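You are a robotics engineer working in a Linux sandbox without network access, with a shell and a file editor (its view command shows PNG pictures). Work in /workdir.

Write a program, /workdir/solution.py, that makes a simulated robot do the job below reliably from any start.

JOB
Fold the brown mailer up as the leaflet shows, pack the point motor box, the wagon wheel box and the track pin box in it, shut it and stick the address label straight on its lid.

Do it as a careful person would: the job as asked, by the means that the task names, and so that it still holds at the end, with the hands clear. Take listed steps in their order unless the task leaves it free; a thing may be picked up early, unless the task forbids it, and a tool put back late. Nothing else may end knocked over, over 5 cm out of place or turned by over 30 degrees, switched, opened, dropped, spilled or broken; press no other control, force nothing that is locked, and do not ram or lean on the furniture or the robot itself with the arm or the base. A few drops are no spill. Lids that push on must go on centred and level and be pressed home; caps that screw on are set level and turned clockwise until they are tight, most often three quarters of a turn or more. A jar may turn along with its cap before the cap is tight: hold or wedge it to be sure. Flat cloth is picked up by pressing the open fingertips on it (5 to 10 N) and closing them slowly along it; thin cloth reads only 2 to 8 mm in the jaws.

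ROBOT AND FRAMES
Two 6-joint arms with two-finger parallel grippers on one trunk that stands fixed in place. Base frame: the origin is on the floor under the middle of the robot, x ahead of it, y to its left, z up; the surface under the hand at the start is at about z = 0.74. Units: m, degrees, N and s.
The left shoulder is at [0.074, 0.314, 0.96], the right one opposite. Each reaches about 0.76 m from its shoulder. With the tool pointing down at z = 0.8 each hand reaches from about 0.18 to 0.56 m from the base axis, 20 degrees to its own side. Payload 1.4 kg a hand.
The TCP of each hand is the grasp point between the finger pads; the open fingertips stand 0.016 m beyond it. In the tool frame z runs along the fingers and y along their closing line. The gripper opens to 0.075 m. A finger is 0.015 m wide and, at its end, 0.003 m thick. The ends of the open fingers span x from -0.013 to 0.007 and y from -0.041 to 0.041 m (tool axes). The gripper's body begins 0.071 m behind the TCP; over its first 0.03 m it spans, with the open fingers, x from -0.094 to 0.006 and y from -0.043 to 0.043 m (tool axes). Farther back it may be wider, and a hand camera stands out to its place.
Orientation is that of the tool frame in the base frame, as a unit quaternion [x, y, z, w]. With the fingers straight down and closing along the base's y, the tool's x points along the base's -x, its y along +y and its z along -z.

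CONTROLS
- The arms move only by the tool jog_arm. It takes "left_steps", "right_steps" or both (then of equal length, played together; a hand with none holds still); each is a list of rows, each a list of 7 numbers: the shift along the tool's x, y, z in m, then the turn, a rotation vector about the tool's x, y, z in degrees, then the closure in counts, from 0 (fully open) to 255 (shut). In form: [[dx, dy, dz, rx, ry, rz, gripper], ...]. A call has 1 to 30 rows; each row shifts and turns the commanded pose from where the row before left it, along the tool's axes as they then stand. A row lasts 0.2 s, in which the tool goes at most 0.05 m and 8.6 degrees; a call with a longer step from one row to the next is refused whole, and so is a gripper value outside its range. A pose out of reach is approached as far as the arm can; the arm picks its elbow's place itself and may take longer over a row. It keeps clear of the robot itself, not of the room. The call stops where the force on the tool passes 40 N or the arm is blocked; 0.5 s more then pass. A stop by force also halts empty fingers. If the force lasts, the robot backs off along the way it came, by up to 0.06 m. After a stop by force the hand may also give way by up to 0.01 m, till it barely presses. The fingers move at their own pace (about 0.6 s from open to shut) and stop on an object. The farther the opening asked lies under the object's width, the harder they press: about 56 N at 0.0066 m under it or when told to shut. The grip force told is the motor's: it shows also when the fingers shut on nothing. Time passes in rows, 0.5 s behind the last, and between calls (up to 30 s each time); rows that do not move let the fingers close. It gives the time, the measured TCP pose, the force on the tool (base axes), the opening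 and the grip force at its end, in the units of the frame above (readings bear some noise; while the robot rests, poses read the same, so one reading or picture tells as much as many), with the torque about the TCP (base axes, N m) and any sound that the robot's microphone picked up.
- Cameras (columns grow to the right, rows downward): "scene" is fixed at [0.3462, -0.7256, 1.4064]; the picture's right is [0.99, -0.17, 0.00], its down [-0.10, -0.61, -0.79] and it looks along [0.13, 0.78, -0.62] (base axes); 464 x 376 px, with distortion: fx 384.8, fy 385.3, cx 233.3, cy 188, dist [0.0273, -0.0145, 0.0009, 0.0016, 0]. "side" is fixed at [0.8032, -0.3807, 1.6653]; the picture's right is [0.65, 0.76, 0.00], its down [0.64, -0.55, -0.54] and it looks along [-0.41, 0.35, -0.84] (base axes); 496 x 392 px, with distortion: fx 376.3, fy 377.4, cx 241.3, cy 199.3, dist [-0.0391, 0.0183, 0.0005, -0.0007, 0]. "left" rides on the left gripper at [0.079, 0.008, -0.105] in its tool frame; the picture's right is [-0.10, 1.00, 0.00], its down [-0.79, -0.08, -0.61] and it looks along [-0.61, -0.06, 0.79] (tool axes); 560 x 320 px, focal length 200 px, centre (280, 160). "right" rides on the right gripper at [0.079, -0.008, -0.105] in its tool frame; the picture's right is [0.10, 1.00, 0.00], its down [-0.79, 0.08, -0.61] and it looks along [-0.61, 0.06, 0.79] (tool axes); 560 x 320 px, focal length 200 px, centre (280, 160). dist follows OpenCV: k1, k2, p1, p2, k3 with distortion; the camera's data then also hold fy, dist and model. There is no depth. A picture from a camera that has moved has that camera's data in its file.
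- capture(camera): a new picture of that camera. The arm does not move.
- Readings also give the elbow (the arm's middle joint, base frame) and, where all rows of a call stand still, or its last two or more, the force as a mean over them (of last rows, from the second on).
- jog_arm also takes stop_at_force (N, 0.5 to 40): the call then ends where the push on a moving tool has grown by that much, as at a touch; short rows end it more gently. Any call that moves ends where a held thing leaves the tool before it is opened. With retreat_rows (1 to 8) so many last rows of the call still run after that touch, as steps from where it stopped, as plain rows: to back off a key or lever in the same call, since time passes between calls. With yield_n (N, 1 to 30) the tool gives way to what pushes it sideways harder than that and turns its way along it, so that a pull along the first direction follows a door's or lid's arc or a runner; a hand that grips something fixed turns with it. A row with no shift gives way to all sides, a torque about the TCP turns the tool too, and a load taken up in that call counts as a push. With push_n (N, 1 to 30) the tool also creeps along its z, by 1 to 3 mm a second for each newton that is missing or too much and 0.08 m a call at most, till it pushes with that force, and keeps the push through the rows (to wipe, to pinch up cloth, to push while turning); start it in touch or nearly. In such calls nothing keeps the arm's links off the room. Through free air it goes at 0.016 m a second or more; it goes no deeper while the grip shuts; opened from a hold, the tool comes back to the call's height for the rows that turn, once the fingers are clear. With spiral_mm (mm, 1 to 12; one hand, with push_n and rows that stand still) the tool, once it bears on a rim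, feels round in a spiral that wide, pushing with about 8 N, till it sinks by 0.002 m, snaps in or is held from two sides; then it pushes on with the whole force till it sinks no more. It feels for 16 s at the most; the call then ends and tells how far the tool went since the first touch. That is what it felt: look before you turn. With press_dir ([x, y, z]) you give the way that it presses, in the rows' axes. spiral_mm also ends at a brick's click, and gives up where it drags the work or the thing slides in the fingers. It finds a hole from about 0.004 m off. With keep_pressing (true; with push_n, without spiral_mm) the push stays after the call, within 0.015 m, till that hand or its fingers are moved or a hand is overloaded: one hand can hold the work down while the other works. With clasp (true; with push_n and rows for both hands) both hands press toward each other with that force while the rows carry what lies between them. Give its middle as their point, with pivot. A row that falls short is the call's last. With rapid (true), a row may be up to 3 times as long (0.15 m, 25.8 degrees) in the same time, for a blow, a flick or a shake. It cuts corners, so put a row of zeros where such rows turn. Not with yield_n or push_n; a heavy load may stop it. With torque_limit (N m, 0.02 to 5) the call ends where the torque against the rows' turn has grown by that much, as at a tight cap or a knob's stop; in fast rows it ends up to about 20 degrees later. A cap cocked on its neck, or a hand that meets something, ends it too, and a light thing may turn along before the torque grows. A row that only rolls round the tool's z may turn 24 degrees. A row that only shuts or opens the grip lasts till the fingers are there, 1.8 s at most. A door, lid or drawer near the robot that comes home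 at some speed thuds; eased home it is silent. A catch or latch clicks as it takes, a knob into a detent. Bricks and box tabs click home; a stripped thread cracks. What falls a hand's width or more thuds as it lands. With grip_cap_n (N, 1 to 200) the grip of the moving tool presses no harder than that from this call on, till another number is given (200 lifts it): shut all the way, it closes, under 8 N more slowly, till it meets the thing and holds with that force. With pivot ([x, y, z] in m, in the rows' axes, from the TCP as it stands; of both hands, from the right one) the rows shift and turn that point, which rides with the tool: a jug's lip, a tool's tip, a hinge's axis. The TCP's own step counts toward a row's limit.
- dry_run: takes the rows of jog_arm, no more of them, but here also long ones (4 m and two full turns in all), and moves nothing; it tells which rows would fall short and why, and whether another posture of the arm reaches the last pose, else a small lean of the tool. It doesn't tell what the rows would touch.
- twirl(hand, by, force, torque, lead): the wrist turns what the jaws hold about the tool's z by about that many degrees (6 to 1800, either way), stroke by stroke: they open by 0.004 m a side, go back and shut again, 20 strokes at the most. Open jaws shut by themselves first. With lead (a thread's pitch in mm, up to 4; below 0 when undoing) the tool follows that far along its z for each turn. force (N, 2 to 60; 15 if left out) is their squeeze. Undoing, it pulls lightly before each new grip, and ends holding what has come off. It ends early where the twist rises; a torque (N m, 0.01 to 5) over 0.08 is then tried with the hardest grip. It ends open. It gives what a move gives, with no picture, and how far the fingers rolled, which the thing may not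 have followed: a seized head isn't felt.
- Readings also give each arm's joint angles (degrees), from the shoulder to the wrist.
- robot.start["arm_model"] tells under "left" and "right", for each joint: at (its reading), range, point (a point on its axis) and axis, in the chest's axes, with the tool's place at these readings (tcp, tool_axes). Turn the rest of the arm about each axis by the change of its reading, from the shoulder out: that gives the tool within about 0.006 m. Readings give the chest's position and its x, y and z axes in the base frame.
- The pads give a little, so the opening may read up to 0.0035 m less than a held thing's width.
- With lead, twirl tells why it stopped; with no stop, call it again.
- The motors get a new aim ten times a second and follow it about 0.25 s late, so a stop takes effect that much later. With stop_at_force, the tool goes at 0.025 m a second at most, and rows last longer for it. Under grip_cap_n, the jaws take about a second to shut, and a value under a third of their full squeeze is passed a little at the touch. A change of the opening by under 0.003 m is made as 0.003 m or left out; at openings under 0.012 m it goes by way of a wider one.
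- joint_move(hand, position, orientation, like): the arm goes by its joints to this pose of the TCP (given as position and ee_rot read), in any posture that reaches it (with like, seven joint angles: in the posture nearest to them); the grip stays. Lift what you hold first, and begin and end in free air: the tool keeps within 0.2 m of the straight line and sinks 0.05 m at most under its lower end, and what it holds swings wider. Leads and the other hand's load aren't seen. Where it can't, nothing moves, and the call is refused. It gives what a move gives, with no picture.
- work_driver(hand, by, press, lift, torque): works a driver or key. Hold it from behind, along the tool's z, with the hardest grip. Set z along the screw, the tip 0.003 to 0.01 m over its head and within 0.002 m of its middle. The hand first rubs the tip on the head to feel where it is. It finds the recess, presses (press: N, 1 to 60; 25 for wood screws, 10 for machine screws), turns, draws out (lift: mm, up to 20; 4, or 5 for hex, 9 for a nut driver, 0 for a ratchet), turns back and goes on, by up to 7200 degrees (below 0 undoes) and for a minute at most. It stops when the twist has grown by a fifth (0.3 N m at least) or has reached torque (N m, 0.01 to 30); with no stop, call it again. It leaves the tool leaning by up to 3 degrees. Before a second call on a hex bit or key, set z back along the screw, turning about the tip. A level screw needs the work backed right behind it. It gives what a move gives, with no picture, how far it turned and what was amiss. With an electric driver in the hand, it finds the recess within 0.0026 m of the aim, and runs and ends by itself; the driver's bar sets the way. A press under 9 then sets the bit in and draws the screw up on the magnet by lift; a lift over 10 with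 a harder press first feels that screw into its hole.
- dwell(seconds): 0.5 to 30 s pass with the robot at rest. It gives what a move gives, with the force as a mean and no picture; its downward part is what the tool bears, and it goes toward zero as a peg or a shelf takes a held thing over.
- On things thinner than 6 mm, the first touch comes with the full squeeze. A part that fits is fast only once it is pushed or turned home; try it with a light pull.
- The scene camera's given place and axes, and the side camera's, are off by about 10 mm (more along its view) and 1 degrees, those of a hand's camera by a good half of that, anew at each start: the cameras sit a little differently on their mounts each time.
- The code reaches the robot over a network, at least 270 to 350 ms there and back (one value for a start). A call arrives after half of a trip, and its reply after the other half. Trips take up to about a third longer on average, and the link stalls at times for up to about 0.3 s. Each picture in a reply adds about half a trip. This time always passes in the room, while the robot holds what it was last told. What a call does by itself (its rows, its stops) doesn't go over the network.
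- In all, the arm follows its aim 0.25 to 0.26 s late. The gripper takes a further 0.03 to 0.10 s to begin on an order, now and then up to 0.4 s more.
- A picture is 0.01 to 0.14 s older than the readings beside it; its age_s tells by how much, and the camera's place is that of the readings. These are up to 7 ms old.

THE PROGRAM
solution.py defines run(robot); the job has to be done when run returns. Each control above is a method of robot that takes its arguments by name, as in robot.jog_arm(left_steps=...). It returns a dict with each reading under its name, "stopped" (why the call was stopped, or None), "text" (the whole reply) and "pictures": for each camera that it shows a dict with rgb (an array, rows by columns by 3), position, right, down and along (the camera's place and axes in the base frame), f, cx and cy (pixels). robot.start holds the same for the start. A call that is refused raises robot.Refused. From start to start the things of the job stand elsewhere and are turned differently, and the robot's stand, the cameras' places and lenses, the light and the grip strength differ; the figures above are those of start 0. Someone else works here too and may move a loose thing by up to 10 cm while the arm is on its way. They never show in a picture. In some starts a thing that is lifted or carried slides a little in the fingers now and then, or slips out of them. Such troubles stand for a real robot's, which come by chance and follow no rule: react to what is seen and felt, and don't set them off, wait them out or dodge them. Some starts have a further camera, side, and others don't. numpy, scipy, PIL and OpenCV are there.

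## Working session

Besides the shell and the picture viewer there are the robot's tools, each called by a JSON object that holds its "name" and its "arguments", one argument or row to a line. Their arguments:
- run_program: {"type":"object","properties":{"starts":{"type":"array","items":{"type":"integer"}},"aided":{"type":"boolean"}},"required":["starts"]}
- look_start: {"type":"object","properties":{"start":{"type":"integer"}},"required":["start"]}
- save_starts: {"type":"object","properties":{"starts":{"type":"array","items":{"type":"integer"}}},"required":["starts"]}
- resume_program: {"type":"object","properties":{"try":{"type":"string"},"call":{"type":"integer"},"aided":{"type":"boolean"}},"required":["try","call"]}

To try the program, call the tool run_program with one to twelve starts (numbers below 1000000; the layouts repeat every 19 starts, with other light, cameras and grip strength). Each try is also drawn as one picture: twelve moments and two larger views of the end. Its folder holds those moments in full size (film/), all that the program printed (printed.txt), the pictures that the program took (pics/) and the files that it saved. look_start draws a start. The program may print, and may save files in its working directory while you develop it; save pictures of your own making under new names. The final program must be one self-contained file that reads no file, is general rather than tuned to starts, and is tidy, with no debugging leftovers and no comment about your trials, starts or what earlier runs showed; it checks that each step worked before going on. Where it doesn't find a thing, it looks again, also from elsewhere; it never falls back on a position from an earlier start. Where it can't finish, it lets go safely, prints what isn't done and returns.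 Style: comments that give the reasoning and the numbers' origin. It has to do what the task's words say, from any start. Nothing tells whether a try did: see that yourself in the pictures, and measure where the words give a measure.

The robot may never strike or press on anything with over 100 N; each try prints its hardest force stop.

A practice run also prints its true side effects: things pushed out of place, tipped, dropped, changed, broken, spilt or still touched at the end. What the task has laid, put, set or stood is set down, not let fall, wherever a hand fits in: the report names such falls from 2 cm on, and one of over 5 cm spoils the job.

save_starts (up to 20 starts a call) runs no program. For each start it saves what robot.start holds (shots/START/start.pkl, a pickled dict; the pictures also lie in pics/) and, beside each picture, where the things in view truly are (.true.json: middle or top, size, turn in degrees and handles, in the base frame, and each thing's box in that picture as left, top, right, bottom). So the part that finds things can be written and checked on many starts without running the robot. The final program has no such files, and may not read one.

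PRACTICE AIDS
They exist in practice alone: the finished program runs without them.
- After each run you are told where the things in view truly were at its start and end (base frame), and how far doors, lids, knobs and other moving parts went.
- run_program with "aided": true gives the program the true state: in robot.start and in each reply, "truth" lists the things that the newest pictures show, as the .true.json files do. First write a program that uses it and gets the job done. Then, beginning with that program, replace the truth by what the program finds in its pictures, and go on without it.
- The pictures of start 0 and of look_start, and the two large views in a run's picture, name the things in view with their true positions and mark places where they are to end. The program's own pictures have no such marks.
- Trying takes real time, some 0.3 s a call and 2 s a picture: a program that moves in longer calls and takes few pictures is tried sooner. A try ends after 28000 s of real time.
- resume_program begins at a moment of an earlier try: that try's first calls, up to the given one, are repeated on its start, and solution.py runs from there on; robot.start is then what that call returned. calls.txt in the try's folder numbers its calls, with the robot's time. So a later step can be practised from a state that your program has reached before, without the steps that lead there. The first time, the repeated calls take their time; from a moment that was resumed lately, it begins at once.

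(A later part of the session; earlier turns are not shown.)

```bash
cd /workdir && cat src/e_room.py && cat src/g_tray.py
```

```text
# ---------------------------------------------------------------- keeping clear

# The stand that carries the arms, measured in the fixed cameras' pictures; it overhangs the table.
# The robot refuses poses that come within about 12 mm of it.
STAND = Solid([block((-100, 170), (-430, 430), (850, 880))], 25)


class Posture:
    """An arm at given joint readings, with what is needed to measure its room."""

    def __init__(self, arm, q=None, opening=None):
        self.q = arm.aim_q if q is None else q
        self.tool, self.read = arm.true(self.q), arm.chain(self.q)[0]
        self.solids = hand_solids(int(round(arm.grip if opening is None else opening)))
        self.balls, self.radii = arm.links(self.q)
        self.load = arm.load

    def as_read(self):
        """The robot guards itself by its readings, not by where it truly is."""
        twin = copy(self)
        twin.tool = self.read
        return twin

    def from_body(self, solid, T, first=0):
        """Room between a solid and all of the arm but its fingers."""
        links = solid.distance(carry(inverse(T), self.balls[first:])) - self.radii[first:]
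        return min(links.min(), clearance(self.solids[1], self.tool, solid, T))

    def from_fingers(self, solid, T):
        room = clearance(self.solids[0], self.tool, solid, T)
        return min(room, clearance(self.load[0], self.tool @ self.load[1], solid, T)) if self.load else room

    def from_arm(self, other):
        links = np.linalg.norm(self.balls[:, None] - other.balls, axis=2) - self.radii[:, None] - other.radii
        mine = [min(self.from_body(s, other.tool), self.from_fingers(s, other.tool)) for s in other.solids]
        theirs = [(s.distance(carry(inverse(self.tool), other.balls)) - other.radii).min() for s in self.solids]
        return min(links.min(), *mine, *theirs)

    def room(self, things, other=None):
        """Room to everything, by name; a name that starts with "fingers" is the fingers' room."""
        guarded, lowest = self.as_read(), [carry(self.tool, s.points)[:, 2].min() for s in self.solids]
        out = {"fingers table": lowest[0] - TABLE, "table": min(lowest[1], (self.balls[:, 2] - self.radii).min()) - TABLE,
               "stand": min(guarded.from_body(STAND, np.eye(4), 8), guarded.from_fingers(STAND, np.eye(4))) - 12}
        for name, (solid, T) in things.items():
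            out[name], out["fingers " + name] = self.from_body(solid, T), self.from_fingers(solid, T)
        if other:
            out["other arm"] = min(self.from_arm(other), guarded.from_arm(other.as_read()))
        return out


def other_hand(hand):
    return HANDS[hand == "left"]


def panels_of(mailer):
    return {name: (SLABS[name], T) for name, T in zip(PANELS, mailer.panels)}


def route(arm, goal, opening, things, other, guard=0.0):
    """Joint readings that lead through free air from where the arm is to the goal's, or None.

    The stops on offer lie up, back and aside from both ends, on the arm's own side, and at random
    near those. The shortest way over them is tried, and a leg that is not free is struck out.
    """
    def room(q):
        return np.array(list(Posture(arm, q, opening).room(things, other).values()))

    def far(a, b):
        return abs(a - b) @ [1, 1, 0.8, 0.4, 0.3, 0.2]      # about 8 mm of the hand's way a unit

    ends = [(q, room(q)) for q in (arm.aim_q, goal)]
    # The robot guards itself against its stand and its other arm, so there the margin only has to spare a refusal.
    margin = np.array([{"stand": guard, "other arm": 10 + guard}.get(n, 18) for n in Posture(arm).room(things, other)])

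    def fits(q):
        """Near its ends a route may be as tight as they are; from there the margin grows."""
        return (room(q) >= np.min([margin] + [np.minimum(r, r / 2) - 2 + 0.5 * far(q, end) for end, r in ends], axis=0)).all()

    @cache
    def free(i, k):
        count = int(np.ceil(max(far(stops[i], stops[k]) / 2.5, 1)))
        return all(fits(stops[i] + (stops[k] - stops[i]) * n / count) for n in sorted(range(1, count), key=lambda n: -(n & -n)))

    def offers():
        """More and more stops: none, then the likely ones, then random ones."""
        yield []
        poses = [pose(distance * unit(way)) @ arm.true(q) for q, _ in ends for distance in (45, 130)
                 for way in (UP, -arm.true(q)[:3, 2], (-1, arm.side, 1), (0, arm.side, 0.2))]
        yield ([arm.solve(T, ends[i // 8][0])[0] for i, T in enumerate(poses)]
               + [arm.reach(tool((x, y * arm.side, 940), (20, 0)))[0] for x, y in ((320, 240), (340, 400), (480, 420))])
        for _ in range(4):
            yield [np.clip(stops[i] + dice.normal(0, [10, 10, 12, 18, 18, 30]), arm.low(), arm.high())
                   for i in dice.integers(len(stops), size=25)]

    stops, dice = [arm.aim_q, goal], np.random.default_rng(0)
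    for offer in offers():
        stops += filter(fits, offer)
        cost = (far(np.array(stops)[:, None], np.array(stops)) + 5) ** 2    # short legs are likelier to be free
        while (before := dijkstra(cost, indices=1, return_predecessors=True)[1])[0] > 0:
            way = [0]
            while way[-1] != 1:
                way.append(before[way[-1]])
            blocked = next((leg for leg in zip(way, way[1:]) if not free(*sorted(leg))), None)
            if not blocked:
                for i in range(len(way) - 2, 0, -1):
                    if free(*sorted((way[i - 1], way[i + 1]))):
                        del way[i]
                return [stops[i] for i in way[1:]]
            cost[blocked] = cost[blocked[::-1]] = 0
    return None


# ---------------------------------------------------------------- folding the tray

FINGERS_ON_CARD = tuple("fingers " + name for name in PANELS)


def shift_mailer(job, choose, move):
    """Bring the mailer to the place that `choose` picks, by the given way of moving it."""
    def check():
        job.see()
        return np.linalg.norm(gap(job.frame, choose()) * (1, 1, 1, 1, 1, 3)) < 9

    if choose() is not job.frame:
        job.insist("moving the mailer", lambda: move(job, choose()), check)


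def slide(job, goal):
    """Move the blank by fingertips pressed on its side walls, which still lie flat.

    A fingertip grips card only a little better than card grips the table. So one hand drives and
    presses hard; the other is only a light pivot, for as long as the blank has to turn.
    """
    spots = {hand: (0, 128 * k, 0) for hand, k in SIDE.items()}
    pivot, driver = sorted(HANDS, key=lambda h: np.linalg.norm(carry(goal, spots[h]) - carry(job.frame, spots[h])))
    rig, arm = job.rig, job.arms[driver]

    def turned():
        return about(carry(job.frame, spots[pivot]), UP, gap(job.frame, goal)[5]) @ job.frame

    def press(hand, force, frames):
        k = SIDE[hand]
        keys = [tool((x, k * 128, 0), (forward, -12 * k), -facing * k)
                for x, forward, facing in product((0, 20, -20, 40), (12, 0, -10, 25), (0, 40, 80, 110))]
        mailers = [Mailer(frame, job.angles) for frame in frames]
        key = job.feasible(hand, [(T, [(raised(m.frame @ T, 16), m) for m in mailers]) for T in keys], 0)
        job.approach(hand, lambda: raised(job.frame @ key, 16), 0)
        job.busy.add(hand)
        rig.touch(hand, raised(job.frame @ key, CARD + 1), force=force)

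    def drive(target):
        """The soft wrist trails by up to 30 mm and digs in or eases off as it does: hence short, watched steps."""
        for _ in range(10):
            tip = carry(arm.now(), TIP)
            on_card = carry(inverse(job.frame), tip)
            way = carry(target(), on_card) - tip
            if np.linalg.norm(way) < 4 or not covers(driver + " outer", on_card[None, :2], 3)[0]:
                return
            share = min(1, 28 / np.linalg.norm(way))
            step = share * way + np.clip((arm.force[2] - 14) / 3, -2.5, 5) * UP
            stopped = rig.go(driver, pose(step) @ arm.true(arm.aim_q), speed=50, slack=20, may_stop=True)
            job.mailer = Mailer(between(job.frame, target(), 0.7 * share), job.angles)
            job.see()
            if stopped:
                return

    turning = abs(gap(job.frame, goal)[5]) > 1.5
    if turning:
        press(pivot, 5, [job.frame])
    press(driver, 14, [job.frame, turned(), goal, pose(30 * unit(goal[:3, 3] - turned()[:3, 3])) @ goal])   # the command leads the hand
    if turning:
        drive(turned)
        job.lift(pivot)
    drive(lambda: goal)
    job.lift(driver)


class Flap:
    """A panel that is raised off the table: a frame on its crease, the side (y) that it lies to, and its width."""

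    def __init__(self, job, name, hand, x, y, yaw, side, width):
        self.job, self.name, self.hand, self.side, self.width = job, name, hand, side, width
        self.on_mailer = level(x, y, yaw, 0)

    @property
    def crease(self):
        return self.job.frame @ self.on_mailer

    def key(self, out, z, lean, pitch, on):
        """The hand across the crease, leaning outward, with its point `on` so far out and up."""
        return self.crease @ fork((0, self.side * out, z), -self.side * lean, pitch, 0, on)


def nip(job, flap):
    """Give a flat flap its first few degrees.

    No finger gets under card that lies on the table. So one fingertip stands hard on the crease,
    the other is squeezed against the cut edge, and the hand rocks about the first.
    """
    rig, hand, k, r, top = job.rig, flap.hand, flap.side, flap.width, 31.0
    arm, opening = job.arms[hand], min(r + 3, OPEN)
    outer, inner = TIP + (0, k * opening / 2, 0), TIP - (0, k * (opening / 2 + 1.5), 0)
    pitch = job.feasible(hand, [(p, [(flap.key(r, 2, a, p, outer), job.mailer) for a in (6, -top)]) for p in (0, 7, 14)],
                         int(opening), FINGERS_ON_CARD, spare=25)
    edge = np.array([np.interp(pitch, (0, 3), (0, 5)), 0, 0])       # pitched, the tip stands on its corner

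    job.approach(hand, lambda: flap.key(r + 6, 12, 6, pitch, outer), opening)
    rig.touch(hand, flap.key(r + 6, 0, 6, pitch, outer + edge), outer + edge)
    rig.go(hand, flap.key(r + 6, 0.5, 6, pitch, outer + edge), flap.key(r - 1.5, 0.5, 6, pitch, outer + edge), speed=20, on=outer)
    stance = flap.key(r - 1, 0, np.degrees(CARD / opening), pitch, outer + edge)
    rig.go(hand, arm.pressing(stance, -8 * UP, TIP), arm.pressing(stance, -24 * UP, 0.8 * inner + 0.2 * outer), speed=25)
    for less in (6, 9, 12, 15):     # beyond about 8 N the inner tip would slip
        rig.grasp(hand, opening - less)
        if arm.squeeze > 4.5:
            break

    def rocked(angle):
        T = about(carry(stance, inner), flap.crease[:3, 0], k * angle) @ stance
        return arm.pressing(T, -np.interp(angle, (0, 14), (24, 14)) * UP, inner)

    rig.go(hand, *map(rocked, np.linspace(0, top, 4)[1:]), speed=25, on=inner, slack=25, may_stop=True)
    rig.go(hand, rocked(0.4 * top), speed=25, on=inner, slack=25, may_stop=True)
    rig.grasp(hand, min(opening + 4, OPEN))
    here, away = arm.now(), k * flap.crease[:3, 1]
    rig.go(hand, here, pose(4 * away + 6 * UP) @ here, pose(6 * away + 25 * UP) @ here, speed=40, slack=25)
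    job.see(hand, {flap.name: (-1, 20)}, least=2, doubt=1.2)


def fold_key(flap, angle, top, opening, lean, pitches):
    """The hand whose outer pad carries the flap at this angle, on the way from where it rests to `top`."""
    r = flap.width
    depth = np.clip((r * sind(flap.job.angles[flap.name]) - 1) / cosd(lean), 6, 14)
    # At first the flap's edge rests on the pad; once the flap is steeper than the finger, the tip bears on its face.
    steep = angle > 90 - lean
    out = r - np.interp(angle, (90 - lean, 110 - lean), (depth, max(depth, 13))) if steep else r
    return flap.key(out * cosd(angle) + CARD / 2 * sind(angle), out * sind(angle) + CARD / 2 * (1 - cosd(angle)),
                    np.interp(angle, (90 - lean, max(top, 100)), (lean, 0)), np.interp(angle, (15, 85), pitches),
                    TIP + (0, flap.side * opening / 2, 0 if steep else -depth))


def fold(job, flap, top, spots, opening, force, pitches=(0, 0)):
    """Get a finger under a flap that stands off the table, and bend it over to `top`; the other hand holds the blank down."""
    rig, hand, k, arm = job.rig, flap.hand, flap.side, job.arms[flap.hand]
    pad, rest = TIP + (0, k * opening / 2, 0), job.angles[flap.name]
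    angles = np.linspace(max(rest, np.degrees(5.8 / flap.width)), top, 2 + int((top - rest) / 14))

    def outside(lean, out, up):
        return pose(k * out * flap.crease[:3, 1] + up * UP) @ fold_key(flap, angles[0], top, opening, lean, pitches)

    def pushed(angle, force):
        """Low down, 1.5 N more keep the pad against the edge, which it lifts by friction."""
        push = (0, -k * (force * sind(angle) + 1.5 * cosd(angle) * (angle < 60)), force * cosd(angle))
        return arm.pressing(key(angle), flap.crease[:3, :3] @ push, pad)

    def key(angle):
        return fold_key(flap, angle, top, opening, lean, pitches)

    pitches = job.feasible(hand, [(p, [(fold_key(flap, top, top, opening, 28, p), job.mailer.folded({flap.name: top}))])
                                  for p in np.add.outer((0, 8, 16), pitches)], opening, FINGERS_ON_CARD)
    lean = job.feasible(hand, [(a, [(outside(a, 14, 0), job.mailer)]) for a in (28, 24, 20, 15)], opening, FINGERS_ON_CARD)
    job.hold(other_hand(hand), spots, 23, [key(a) for a in angles[::-3]], [{flap.name: a} for a in angles[::-3]])
    job.approach(hand, lambda: outside(lean, 14, 12), opening)
    rig.skim(hand, outside(lean, 10, 0))
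    rig.go(hand, outside(lean, -1.5, 0), speed=50, on=pad)
    rig.go(hand, *(pushed(a, force * min(1, 0.5 + (a - rest) / 60)) for a in angles[1:]), speed=60, on=pad)
    if top > 130:       # now a degree is a mm, so the blank's slip and the wrist's give are taken out
        job.expect({flap.name: top - 8})
        job.see(other_hand(hand))
        for _ in range(3):
            rig.go(hand, pose(carry(key(top), pad) - carry(arm.now(), pad)) @ arm.true(arm.aim_q), speed=30, on=pad)
    rig.go(hand, *(pushed(a, 0) for a in np.linspace(top, kept(top) - 15, 5)), speed=80, on=pad)
    job.expect({flap.name: kept(top)})
    rig.go(hand, pose(5 * k * flap.crease[:3, 1] + 40 * UP) @ arm.true(arm.aim_q), slack=20)
    job.lift(other_hand(hand))


def kept(peak):
    """The angle that this card keeps after a crease has been bent to `peak`; the rest springs back."""
    return 0.6 * (peak - 12)


def stand_up(job, flap, wanted, least, others=(), **how):
    """Nip and overbend a flat flap until it stands by itself at about the wanted angle."""
    name, tops = flap.name, [10 + wanted / 0.6]

    def act():
        if job.angles[name] < 4:
            nip(job, flap)
        if job.angles[name] > wanted - 25:     # it has fallen short; it must not go too far either
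            tops.append(min(tops[-1] + min((wanted - job.angles[name]) / 0.6, 7), 172))
        if job.angles[name] >= 4:
            fold(job, flap, tops[-1], **how)

    def check():
        job.see(flap.hand, {name: (0, 106), **dict.fromkeys(others, (-50, 6))}, least=3 if others else 2, doubt=2.5)
        return job.angles[name] >= least

    job.insist(f"folding the {name} panel", act, check, 6)


def ear_flap(job, hand):
    return Flap(job, hand + " back ear", hand, 87, SIDE[hand] * EAR_Y, 0, SIDE[hand], 52.1)


def ear_key(job, back, pitch, at=(95, 36)):
    """The right hand on the upright right back ear, by which the back wall is turned."""
    ear = unfold({"back": back, "right back ear": 90})["right back ear"]
    return job.frame @ fork(carry(ear, (at[0], -EAR_Y - at[1], CARD / 2)), 0, pitch, 0, (3, 0, 7))


def stroke(job, peak, at=(95, 36), pitches=range(55, 20, -3)):
    """Pinch the ear and pitch the hand with it: the grip is rigid, so the wall turns and the floor stays down.

    The wall gets as near to `peak` as the hand's pitch allows. Returns the poses by the wall's angle, and that angle.
    """
    rig, start = job.rig, job.angles["back"]

    def pitch(angle, choices):
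        options = [(p, [(withdrawn(ear_key(job, angle, p, at), d), job.mailer.folded({"back": angle})) for d in (0, 10)]) for p in choices]
        return job.feasible("right", options, 10, ("fingers right back ear", "fingers back", "fingers right outer"), 5, 0)

    last = pitch(peak, pitches)
    first = pitch(start, np.arange(max(last - peak + start, -24), last + 4, 3))
    peak = min(peak, start + last - first)

    def key(angle):
        return ear_key(job, angle, first + angle - start, at)

    job.approach("right", lambda: withdrawn(key(start), 35), 22, ranges={"back": (start - 6, start + 6)} if start else {})
    start = job.angles["back"]
    rig.go("right", key(start))
    rig.settle("right")
    rig.pinch("right", 0.8, 4.5)
    job.busy.add("right")
    rig.go("right", *(raised(key(a), -1) for a in np.linspace(start, peak, 8)[1:]), speed=50)
    job.expect({"back": peak})
    return key, peak


def raise_back(job):
    """Bend the back wall until it rests at over 33 degrees: less, and the lid's weight would tip the blank."""
    peaks = [0]

    def act():
        if job.angles["back"] > 20 and job.frame[0, 3] < 325:      # the raised lid now clears the leaflet
            shift_mailer(job, lambda: job.station((345, 0, 0), (10, 50, 7)), slide)
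        key, peak = stroke(job, 97)
        peaks.append(peak)
        rest = 24 + 0.48 * (peak - 59)      # less than card keeps, for the lid hangs on it
        job.rig.go("right", *(raised(key(a), -1) for a in np.linspace(peak, rest, 5)[1:]), speed=50)
        job.expect({"back": rest})
        job.release("right", 16, 35)

    def check():
        job.see("right", {"back": (0, 48)}, least=2, doubt=1)
        return job.angles["back"] > (33 if peaks[-1] > 94 else 38)

    job.insist("raising the back wall", act, check, 6)


def raise_front(job):
    """First up, with the floor held down close to the crease; then over, with the holding hand out of the wall's way."""
    hand = "left" if job.frame[1, 3] > -5 else "right"
    k, how = SIDE[hand], {"opening": 30, "force": 4, "pitches": (10, 40)}
    stand_up(job, Flap(job, "front", hand, -HALF_X, 35 * k, -90 * k, -k, 72.6), 55, 35,
             spots=[(x, -k * y) for y in (35, 50) for x in (-15, -5, 5)], **how)
    stand_up(job, Flap(job, "front", hand, -HALF_X, -20 * k, -90 * k, -k, 72.6), 88.5, 86.5, [h + " front ear" for h in HANDS],
             spots=[(x, -k * y) for y in (110, 130) for x in (25, 10, 40)], **how)


def front_ear_key(job, hand, angle, out=37.0):
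    """From above on a front ear, with the camera toward its crease, so that the last joint turns it."""
    k = SIDE[hand]
    ear = job.mailer.folded({hand + " front ear": angle}).panel(hand + " front ear")
    return ear @ astride((-HALF_X - 47, k * (EAR_Y + out), CARD / 2), (1, 0, 0), (0, -k, 0))


def turn_front_ear(job, hand):
    rig, name, k = job.rig, hand + " front ear", SIDE[hand]

    def key(angle):
        return front_ear_key(job, hand, angle)

    def act():
        # The wrist does not turn as far back as the ear stands, so the closing jaws first gather the ear in.
        options = [(a, [(key(a), job.mailer)]) for a in max(job.angles[name], 0) + np.arange(0, 45, 4)]
        first, top = 4 + job.feasible(hand, options, 12, FINGERS_ON_CARD), 162

        def over():
            return pose(carry(front_ear_key(job, hand, job.angles[name], 34), TIP) - carry(key(first), TIP)) @ key(first)

        if other_hand(hand) not in job.busy:
            job.hold(other_hand(hand), [(0, -k * 130), (-15, -k * 150)], 16, [key(a) for a in (first, 60, 110, 140, top)],
                     [{}, {"back": 90}])
        job.approach(hand, lambda: withdrawn(over(), 45), 50, ranges={name: (job.angles[name] - 20, job.angles[name] + 20)}, doubt=4)
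        rig.go(hand, over(), (key(first), 12), speed=50)
        rig.pinch(hand, 0.8, 4.5)
        rig.go(hand, *map(key, np.linspace(first, top, 13)[1:]))
        rig.wait(1)
        rig.go(hand, *map(key, np.linspace(top, 90, 7)[1:]))
        job.expect({name: 90})
        job.release(hand)

    def check():
        job.see(hand, {"front": (76, 100), name: (-50, 110)}, least=2)
        return job.angles[name] > 82

    job.insist(f"turning the {name} in", act, check)


def take_front(job, hand, goal, y=24, pitches=(0, 15, 30, -15)):
    """Pinch the upright front wall, in a way that reaches to the goal as well; returns the hand's pose on the mailer."""
    k, ends = SIDE[hand], (job.mailer, Mailer(goal, job.angles))
    keys = [unfold(job.angles)["front"] @ astride((-HALF_X - 48, y * k, CARD / 2), (cosd(p), -k * sind(p), 0), (0, k, 0)) for p in pitches]
    key = job.feasible(hand, [(T, [(withdrawn(m.frame @ T, d), m) for m in ends for d in (0, 45)]) for T in keys], 30, FINGERS_ON_CARD)
    job.lift(*job.busy)
    job.see()
    if job.tipped:
        job.hold(other_hand(hand), [(20, -k * 140)], 10, [job.frame @ key])
    job.approach(hand, lambda: withdrawn(job.frame @ key, 45), 30)
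    job.rig.go(hand, job.frame @ key)
    job.rig.pinch(hand, 0.8, 4.5)
    job.lift(*job.busy)
    job.busy.add(hand)
    return key


def drag(job, goal):
    """Move the mailer by its front wall; the other hand needs its side wall flat, to press a tipped blank down."""
    hand = HANDS[int(job.frame[1, 3] + goal[1, 3] < -60 and job.angles["left outer"] < 10)]
    key = take_front(job, hand, goal)
    carry_along(job, hand, lambda: job.frame @ key, goal)
    job.release(hand, 20)


def carry_along(job, hand, key, goal):
    keys, start = [], job.frame
    for t in (0.25, 0.5, 0.75, 1):
        job.mailer = Mailer(between(start, goal, t), job.angles)
        keys.append(key())
    job.rig.go(hand, *keys, speed=70)
    job.rig.settle(hand, 1.5)


def fold_ends(job):
    """Front and back walls up and the four ears in."""
    nips = [(ear_flap(job, hand).key(58, 0, 28, 0, TIP + (0, k * 27, 0)), 55) for hand, k in SIDE.items()]
    nips = [(inverse(job.frame) @ T, w) for T, w in nips]
    shift_mailer(job, lambda: job.station((345, 0, 0), (18, 40, 7), hands=nips), slide)
    for hand, k in SIDE.items():
        stand_up(job, ear_flap(job, hand), 90, 82, spots=[(90, -k * 45), (40, -k * 50), (30, -k * 125)], opening=50, force=2)
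    B_MARK(job, "ears")
    raise_back(job)
    shift_mailer(job, lambda: job.station((430, 0, 0), (12, 45, 7), [{"back": 33}], front=138), slide)
    B_MARK(job, "back")
    raise_front(job)
    B_MARK(job, "front")
    shift_mailer(job, lambda: side_station(job, "left", -10), drag)
    turn_front_ear(job, "left")
    job.lift("right")
    turn_front_ear(job, "right")    # the left hand stays, for now the blank would tip
    B_MARK(job, "twisted")
```

```bash
cd /workdir && cat src/b_arm.py
```

```text
# ---------------------------------------------------------------- the arms

JOINTS = [0, 1, 3, 4, 5, 6]         # the third of the seven readings is no joint
TIP = np.array([3.0, 0.0, 16.0])    # middle of the shut fingertips' end, in the tool frame
OPEN = 75.0

# A finger as its own camera sees it (x, thickness, z): tip, kink and shoulder on the straight
# edge that faces the camera, then two points of the sloping edge behind.
FINGER = np.array([[7.7, 1.6, 10.6], [7.7, 6.3, -15.5], [7.6, 23.9, -57.5], [-1.7, -1.1, 13.6], [-36.8, 0.4, -26.1]])

# What the readings leave out, six numbers each: joint offsets, sag per N m of weight, shift and
# turn of the arm's foot, shift and turn of the camera's mount. The spreads follow the task's text.
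ERROR_SPREAD = np.array([1.5, 1.5, 1.5, 1.5, 1.5, 1.5, 0.01, 0.1, 0.2, 1.0, 1.0, 1.0,
                         10, 10, 6, 1, 1, 1, 5, 5, 5, 0.5, 0.5, 0.5])


# Degrees that each joint lags its command per N m of load, as the force readings give it.
GIVE = np.array([0.2, 0.14, 0.15, 2.4, 2.7, 3.5])


def hand_parts(opening):
    """The hand as convex pieces in the tool frame: fingers, body, motor, camera stalk, camera."""
    parts = []
    for s in (1, -1):
        end = [(8, 0, 16), (-2, 0, 16), (8, 2, 16), (-2, 2, 16)]
        kink = [(8, 0, -13), (-27, 0, -13), (8, 6.5, -13), (-27, 4, -13)]
        root = [(8, 0, -56), (-66, 0, -56), (8, 24, -56), (-66, 20, -56)]
        foot = [(8, 0, -72), (-92, 0, -72), (8, 25, -72), (-92, 25, -72)]
        for a, b in ((end, kink), (kink, root), (root, foot)):
            parts.append((np.array(a + b, float) + (0, opening / 2, 0)) * (1, s, 1))
    ring = [(-44 + 30 * cosd(a), 30 * sind(a), z) for a in range(0, 360, 45) for z in (-101, -200)]
    return parts + [block((-94, 8), (-45, 45), (-101, -66)), np.array(ring),
                    block((-20, 85), (-6, 6), (-122, -108)), block((70, 102), (-20, 20), (-130, -98))]


@cache
def hand_solids(opening):
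    """Fingers and the rest of the hand; openings come in whole mm."""
    parts = hand_parts(opening)
    return Solid(parts[:6]), Solid(parts[6:], 12)


class Arm:
    """One arm: its kinematics as read, and the errors that turn a reading into the true pose."""

    def __init__(self, name, start):
        self.name, self.side = name, SIDE[name]
        model, chest = start["arm_model"][name], np.array(start["chest position"]) * 1000
        self.axes = unit(np.array(model["axis"])[JOINTS])
        self.points = np.array(model["point"])[JOINTS] * 1000 + chest
        self.at = np.array(model["at"], float)[JOINTS]
        self.limits = np.array(model["range"], float)[JOINTS]
        tool_axes = Rotation.from_matrix(np.array(model["tool_axes"]).T).as_matrix()
        self.tool = pose(np.array(model["tcp"]) * 1000 + chest, tool_axes)
        self.lens = inverse(self.tool) @ View(start["pictures"][name]).told
        self.twists = np.zeros((6, 4, 4))
        self.twists[:, :3, :3] = cross(np.eye(3), self.axes[:, None])
        self.twists[:, :3, 3] = cross(self.points, self.axes)
        self.errors = np.zeros(24)
        self.trim = np.eye(4)       # what the last look or touch added; it holds near that posture only
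        self.load = None            # a carried thing's solid and its pose in the tool frame
        self.take(start)
        self.command, self.aim_q = self.read, self.q
        self.bias = np.eye(4)       # by so much the robot's command differs from the one noted here
        self.grip = self.opening

    def take(self, reply):
        """Note the readings of a reply."""
        n = self.name
        self.q = np.array(reply[n + "_joint angles"], float)[JOINTS]
        self.read = pose(np.array(reply[n + "_position"]) * 1000, self.chain(self.q)[0][:3, :3])
        self.force = np.array(reply.get(n + "_mean force", reply[n + "_ft_force"]), float)
        self.opening = reply[n + "_gripper_width"] * 1000
        self.squeeze = reply[n + "_grasp_force"]

    def recount(self, command, q):
        """Count the next rows from this pose, whatever the robot has been told so far."""
        self.bias = self.bias @ self.command @ inverse(command)
        self.command, self.aim_q = command, q

    def unbias(self):
        """Before a long move through free air, where the reading is near the command: a bias holds only where it was found."""
        sent = self.bias @ self.command
        off = np.linalg.norm(gap(sent, self.read).reshape(2, 3), axis=1)
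        B_LOG("      bias", 10 - (off[0] > 9 or off[1] > 3), self.name, gap(sent, self.read).round(), self.force.round())
        self.command, self.aim_q, self.bias = sent if (off < (9, 3)).all() else self.read, self.q, np.eye(4)

    def chain(self, q):
        """Tool pose, joint axes and points on them at the joint angles q."""
        angles = (q - self.at)[:, None, None]
        T = np.eye(4) + sind(angles) * self.twists + (1 - cosd(angles)) * self.twists @ self.twists
        for k in range(1, 6):
            T[k] = T[k - 1] @ T[k]
        R = T[:, :3, :3]
        return T[5] @ self.tool, (R @ self.axes[..., None])[..., 0], (R @ self.points[..., None])[..., 0] + T[:, :3, 3]

    def weight(self, q):
        """Torque of the links' weight on each joint, with rough masses for an arm of this size."""
        T, axes, at = self.chain(q)
        middles = np.array([at[0], (at[1] + at[2]) / 2, (at[2] + at[3]) / 2, at[4], at[5], carry(T, (-35, 0, -110))])
        newtons = np.triu(np.tile([0, 14.0, 10.0, 4.5, 4.0, 7.0], (6, 1)))
        levers = (newtons @ middles - newtons.sum(1)[:, None] * at) / 1000
        return (cross(levers, -UP) * axes).sum(1)

    def true(self, q, errors=None, weight=None):
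        e = self.errors if errors is None else errors
        weight = self.weight(q) if weight is None else weight
        foot = pose(self.points[0]) @ shift(e[12:18]) @ pose(-self.points[0])
        return self.trim @ foot @ self.chain(q + e[:6] + e[6:12] * weight)[0]

    def mount(self, errors=None):
        e = self.errors if errors is None else errors
        return pose(TIP, turn(e[21:24])) @ pose(e[18:21] - TIP) @ self.lens    # turned about the tips, which it sees

    def now(self):
        """True tool pose; the position reading is finer than the joint readings, so it is kept."""
        T = self.true(self.q)
        T[:3, 3] += self.read[:3, 3] - self.chain(self.q)[0][:3, 3]
        return T

    def solve(self, target, q):
        """Joint readings that bring the tool truly to the target, and what is then still amiss (mm)."""
        q, scale = np.array(q, float), np.r_[1, 1, 1, 3, 3, 3]   # a degree counts like 3 mm
        for _ in range(40):
            miss = gap(self.true(q), target) * scale
            if miss @ miss < 0.003:
                break
            T, axes, at = self.chain(q)
            J = np.r_[cross(axes, T[:3, 3] - at).T * np.pi / 180, 3 * axes.T]
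            free = np.ones(6, bool)
            for _ in range(2):      # a joint at its end drops out, the others make up for it
                step = np.linalg.solve((J * free).T @ (J * free) + 0.003 * np.eye(6), (J * free).T @ miss)
                free &= (q + step > self.low() - 1e-6) | (q > self.low() + 0.01)
                free &= (q + step < self.high() + 1e-6) | (q < self.high() - 0.01)
            before, q = q, np.clip(q + step * min(1, 25 / max(abs(step).max(), 1e-9)), self.low(), self.high())
            if abs(q - before).max() < 0.003:
                break
        return q, np.linalg.norm(miss)

    def low(self):
        return np.maximum(self.limits[:, 0] + 1.5, [-180, -90, 22, -90, 0, -180])   # the elbow is straight at 14

    def high(self):
        return self.limits[:, 1] - (1.5, 1.5, 1.5, 5, 1.5, 1.5)      # the wrist needs a command beyond its reading

    def reach(self, target):
        """Like solve, from a seed that faces the target."""
        way = target[:2, 3] - self.points[0, :2]
        first = -self.side * np.degrees(np.arctan2(way[1], way[0]))
        return min((self.solve(target, [first, 40, 70, 55, 90, roll]) for roll in (-60, 60)), key=lambda r: r[1])

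    def pressing(self, target, force, on=TIP):
        """The command under which the tool stands at the target and presses there with this force (N)."""
        q = self.solve(target, self.aim_q)[0]
        T, axes, at = self.chain(q)
        torque = cross(axes, (carry(T, on) - at) / 1000) @ force
        return target @ inverse(T) @ self.chain(q + GIVE * torque)[0]

    def links(self, q):
        """The links from the shoulder to the wrist as a string of balls: their middles and radii."""
        T, _, at = self.chain(q)
        ends = [*at[1:5], carry(T, (-44, 0, -167))]
        return (np.vstack([np.linspace(a, b, n) for a, b, n in zip(ends, ends[1:], (8, 9, 3, 3))]),
                np.repeat([45, 48, 38, 36], (8, 9, 3, 3)))

    def shape(self, q=None, opening=None):
        """The whole arm as convex pieces in the base frame."""
        q = self.q if q is None else q
        T, _, at = self.chain(q)
        true = self.true(q)
        parts = [carry(true, p) for p in hand_parts(self.opening if opening is None else opening)]
        ball = np.r_[np.eye(3), -np.eye(3), block((-.58, .58), (-.58, .58), (-.58, .58))]
        wrist = carry(T, (-44, 0, -167))
        for a, b, radius in ((at[0], at[1], 55), (at[1], at[2], 50), (at[2], at[3], 62), (at[3], at[4], 48), (at[4], wrist, 48)):
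            parts.append(np.r_[a + radius * ball, b + radius * ball] + true[:3, 3] - T[:3, 3])
        return parts


def tool(point, lean=(0, 0), facing=0.0, on=TIP):
    """Tool pose with its point `on` at `point`.

    The fingers hang down with the camera behind them, are turned by `facing` about the vertical,
    and then leant so that they point toward the level vector `lean` by as many degrees as it is long.
    """
    R = turn((lean[1], -lean[0], 0)) @ turn((0, 0, facing)) @ np.diag([-1.0, 1.0, -1.0])
    return pose(np.asarray(point, float) - R @ np.asarray(on, float), R)


def fork(point, roll=0.0, pitch=0.0, facing=0.0, on=TIP):
    """Like tool, but pitched forward within the jaws' plane, then rolled to the left, then turned."""
    R = turn((0, 0, facing)) @ turn((roll, 0, 0)) @ turn((0, -pitch, 0)) @ np.diag([-1.0, 1.0, -1.0])
    return pose(np.asarray(point, float) - R @ np.asarray(on, float), R)


def astride(point, along, camera):
    """Tool pose with the fingertips at `point`, the fingers `along` and the camera on that side of them."""
    z = unit(along)
    y = unit(cross(z, np.asarray(camera, float)))
    R = np.array([cross(y, z), y, z]).T
    return pose(np.asarray(point, float) - R @ TIP, R)


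def raised(T, height):
    return pose((0, 0, height)) @ T


def withdrawn(T, distance):
    return T @ pose((0, 0, -distance))


def shortfall(note):
    """By how many mm a move has fallen short, from the robot's note on it."""
    return 1000 * max(map(float, re.findall(r"short by ([\d.]+) m", str(note))), default=1)


class Rig:
    """Moves the hands through true poses and takes pictures."""

    def __init__(self, robot):
        self.robot = robot
        self.arms = {h: Arm(h, robot.start) for h in HANDS}
        self.fixed = {c: np.zeros(6) for c in ("scene", "side") if c in robot.start["pictures"]}
        self.reply, self.greys = robot.start, {}
        self.clicks = 0

    def note(self, reply):
        self.reply = reply
        self.clicks += str(reply.get("heard")).count("click")
        for arm in self.arms.values():
            arm.take(reply)
        return reply

    def look(self, camera):
        view = View(self.robot.capture(camera=camera)["pictures"][camera])
        view.name = camera
        if camera in self.arms:
            arm = self.arms[camera]
            view.hand, view.q, view.opening = camera, arm.q, arm.opening
            view.rest = inverse(arm.chain(arm.q)[0]) @ view.told @ inverse(arm.lens)    # what the joint readings round off
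            view.pose = arm.true(arm.q) @ view.rest @ arm.mount()
        else:
            view.pose = view.told @ shift(self.fixed[camera])
        for arm in self.arms.values():
            for part in arm.shape()[:8 if arm.name == camera else None]:
                cover(view, part)
        cover(view, STAND.pieces[0])
        view.hidden = cv2.dilate(view.hidden, np.ones((7, 7), np.uint8))
        if camera not in self.greys:
            self.greys[camera] = view.table_grey()
        view.balance(self.greys[camera])
        return view

    def play(self, paths, may_stop=False, **options):
        """Run paths of (joint readings, opening), one entry a row; returns why it stopped, if it did and may."""
        count = max(map(len, paths.values()))
        paths = {hand: path + path[-1:] * (count - len(path)) for hand, path in paths.items()}
        holding = any(arm.grip < arm.opening - 1 and arm.opening > 1 for arm in map(self.arms.get, paths))
        rows = {}
        for hand, path in paths.items():
            arm = self.arms[hand]
            poses = [arm.command] + [arm.chain(q)[0] for q, _ in path[:30]]
            steps = [inverse(a) @ b for a, b in zip(poses, poses[1:])]
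            rows[hand + "_steps"] = [[*map(float, step[:3, 3] / 1000), *map(float, turn_of(step)),
                                      int(round(255 * (1 - np.clip(opening / OPEN, 0, 1))))] for step, (_, opening) in zip(steps, path)]
        reply = self.note(self.robot.jog_arm(**rows, **options))
        stopped, done = reply["stopped"] or next((k for k in reply if "out of reach" in k), None), min(count, 30)
        for hand, path in paths.items():
            arm = self.arms[hand]
            arm.aim_q, arm.grip = path[done - 1]
            arm.command = arm.chain(arm.aim_q)[0]
            if reply["stopped"]:
                arm.command, arm.aim_q, arm.bias = arm.read, arm.q, np.eye(4)
            elif stopped and hand in stopped and shortfall(reply[stopped]) > 3:
                arm.recount(arm.read, arm.q)
        if stopped and not reply["stopped"]:
            # The plans stay within the joints' ranges, so falling short is mostly a matter of some mm.
            stopped = None if "at its end" in str(reply[stopped]) or shortfall(reply[stopped]) < 9 else stopped
        if stopped and "left the tool" in stopped and not holding:
            # Card that has brushed both pads counts as held, so this stop is a false alarm.
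            done, stopped = int(re.search(r"row (\d+)", stopped)[1]) - 1, None
            paths = {hand: self.thin(self.arms[hand], path[done:done + 1]) + path[done + 1:] for hand, path in paths.items()}
            done = 0
        if stopped and not may_stop:
            raise Trouble(f"the move was stopped: {stopped}")
        if stopped or done == count:
            return stopped
        return self.play({hand: path[done:] for hand, path in paths.items()}, may_stop, **options)

    def plan(self, hand, keys, speed=120.0, spin=36.0, on=TIP, slack=6.0):
        """Rows that lead the point `on` in straight lines through the keys: poses or (pose, opening)."""
        arm = self.arms[hand]
        q, opening, at = arm.aim_q, arm.grip, arm.true(arm.aim_q) @ pose(on)
        path = []
        for key in keys:
            target, wanted = key if isinstance(key, tuple) else (key, opening)
            target = target @ pose(on)
            d = gap(at, target)
            count = int(np.ceil(max(np.linalg.norm(d[:3]) / min(speed, 200), np.linalg.norm(d[3:]) / spin, 0.01) * 5 - 0.01))
            for i in range(1, count + 1):
                q, miss = arm.solve(between(at, target, i / count) @ pose(-on), q)
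                path.append((q, opening + (wanted - opening) * i / count))
            if miss > slack:
                raise Trouble(f"the {hand} hand cannot reach {np.round(target[:3, 3])}, by {miss:.0f} mm")
            at, opening = target, wanted
        return self.thin(arm, path)

    @staticmethod
    def thin(arm, path):
        """Split rows that exceed the allowed 50 mm or 8.6 degrees, or swing a joint faster than it follows."""
        out, at, q0 = [], arm.command, arm.aim_q
        for q, opening in path:
            for count in range(max(int(np.ceil((abs(q - q0) / (12, 12, 12, 9, 9, 12)).max())), 1), 200):
                steps = [q0 + (q - q0) * i / count for i in range(1, count + 1)]
                poses = [at] + [arm.chain(step)[0] for step in steps]
                gaps = np.array([gap(a, b) for a, b in zip(poses, poses[1:])]).reshape(-1, 2, 3)
                if (np.linalg.norm(gaps, axis=2) < (48, 8.3)).all():
                    break
            out += [(step, opening) for step in steps]
            at, q0 = poses[-1], q
        return out

    def go(self, hand, *keys, speed=120.0, on=TIP, slack=6.0, **options):
        return self.play({hand: self.plan(hand, keys, speed, on=on, slack=slack)}, **options)

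    def both(self, keys, speed, slack=6.0):
        """Move both hands through their keys so that they begin and end together."""
        paths = {hand: self.plan(hand, mine, speed, slack=slack) for hand, mine in keys.items()}
        count = max(map(len, paths.values()))
        return self.play({hand: [path[i * len(path) // count] for i in range(count)] for hand, path in paths.items()})

    def wait(self, seconds):
        self.note(self.robot.dwell(seconds=seconds))

    def bear(self, hand, force):
        """Lower or raise the command until the hand bears down with this force; it takes about 3 N a mm."""
        arm = self.arms[hand]
        for attempt in range(8):
            miss = force - arm.force[2]
            B_LOG("      bear", 10 * (attempt < 3), force, arm.force, arm.now()[2, 3])
            if abs(miss) < (1 + 0.12 * force) * max(1, attempt / 3):
                return
            self.go(hand, raised(arm.true(arm.aim_q), -np.clip(miss / 3, -4, 4)), speed=25, slack=15)
        raise Trouble(f"the {hand} hand feels nothing to bear on")

    def touch(self, hand, target, on=TIP, force=6.0):
        """Set the point `on` down where the target has it touch, and take the height felt for the true one."""
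        arm = self.arms[hand]
        self.go(hand, arm.pressing(target, -force * UP, on), speed=25, on=on, slack=15)
        self.bear(hand, force)
        error = carry(target, on)[2] - carry(arm.now(), on)[2]
        arm.trim = raised(arm.trim, error)
        q = arm.solve(arm.pressing(arm.now(), -arm.force[2] * UP, on), arm.q)[0]
        arm.recount(arm.chain(q)[0], q)
        return error

    def skim(self, hand, target):
        """Go to a pose close over the table, whose height the fingertips feel first."""
        tips = block((-2, 8), np.outer((-0.5, 0.5), self.arms[hand].grip + np.array([0, 4])).ravel(), [16])
        lowest = min(tips, key=lambda tip: carry(target, tip)[2])
        height = carry(target, lowest)[2] - TABLE
        if height < 7:
            self.go(hand, raised(target, 4 - height), speed=50)
            self.touch(hand, raised(target, -height), lowest, 4)
        self.go(hand, raised(target, max(0.8 - height, 0)), speed=50)
        self.settle(hand)

    def settle(self, hand, within=0.8, tries=3):
        """In free air, take out what the joints' friction has left between command and reading."""
        arm = self.arms[hand]
        wanted, q = arm.chain(arm.aim_q)[0], arm.aim_q
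        for _ in range(tries):
            miss = gap(arm.read @ pose(TIP), wanted @ pose(TIP))
            if np.linalg.norm(miss[:3]) < within and np.linalg.norm(miss[3:]) < 1:
                break
            if np.linalg.norm(arm.force) > 5:      # it is in touch after all, and would only press harder
                break
            arm.recount(arm.read, arm.q)
            self.play({hand: self.thin(arm, [(q, arm.grip)])})

    def grasp(self, hand, opening, **options):
        return self.play({hand: [(self.arms[hand].aim_q, opening)]}, **options)

    def pinch(self, hand, least, most, **options):
        """Shut the jaws and check by their opening that they hold what they should."""
        self.grasp(hand, 0, **options)
        if not least <= self.arms[hand].opening <= most:
            raise Trouble(f"the {hand} hand has shut to {self.arms[hand].opening:.0f} mm, not on what it should hold")


def cover(view, part):
    """Mark the pixels that a convex piece covers; what lies behind the lens is cut off first."""
    depth = view.depth(part) - 5
    ahead, behind = part[depth > 0], part[depth <= 0]
    if len(ahead):
        t = (depth[depth > 0][:, None] / (depth[depth > 0][:, None] - depth[depth <= 0][None]))[..., None]
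        cut = (ahead[:, None] + t * (behind[None] - ahead[:, None])).reshape(-1, 3)
        uv = np.clip(view.pixels(np.r_[ahead, cut]), -2e4, 2e4)
        cv2.fillConvexPoly(view.hidden, cv2.convexHull(np.round(uv).astype(np.int32)), 1)
```

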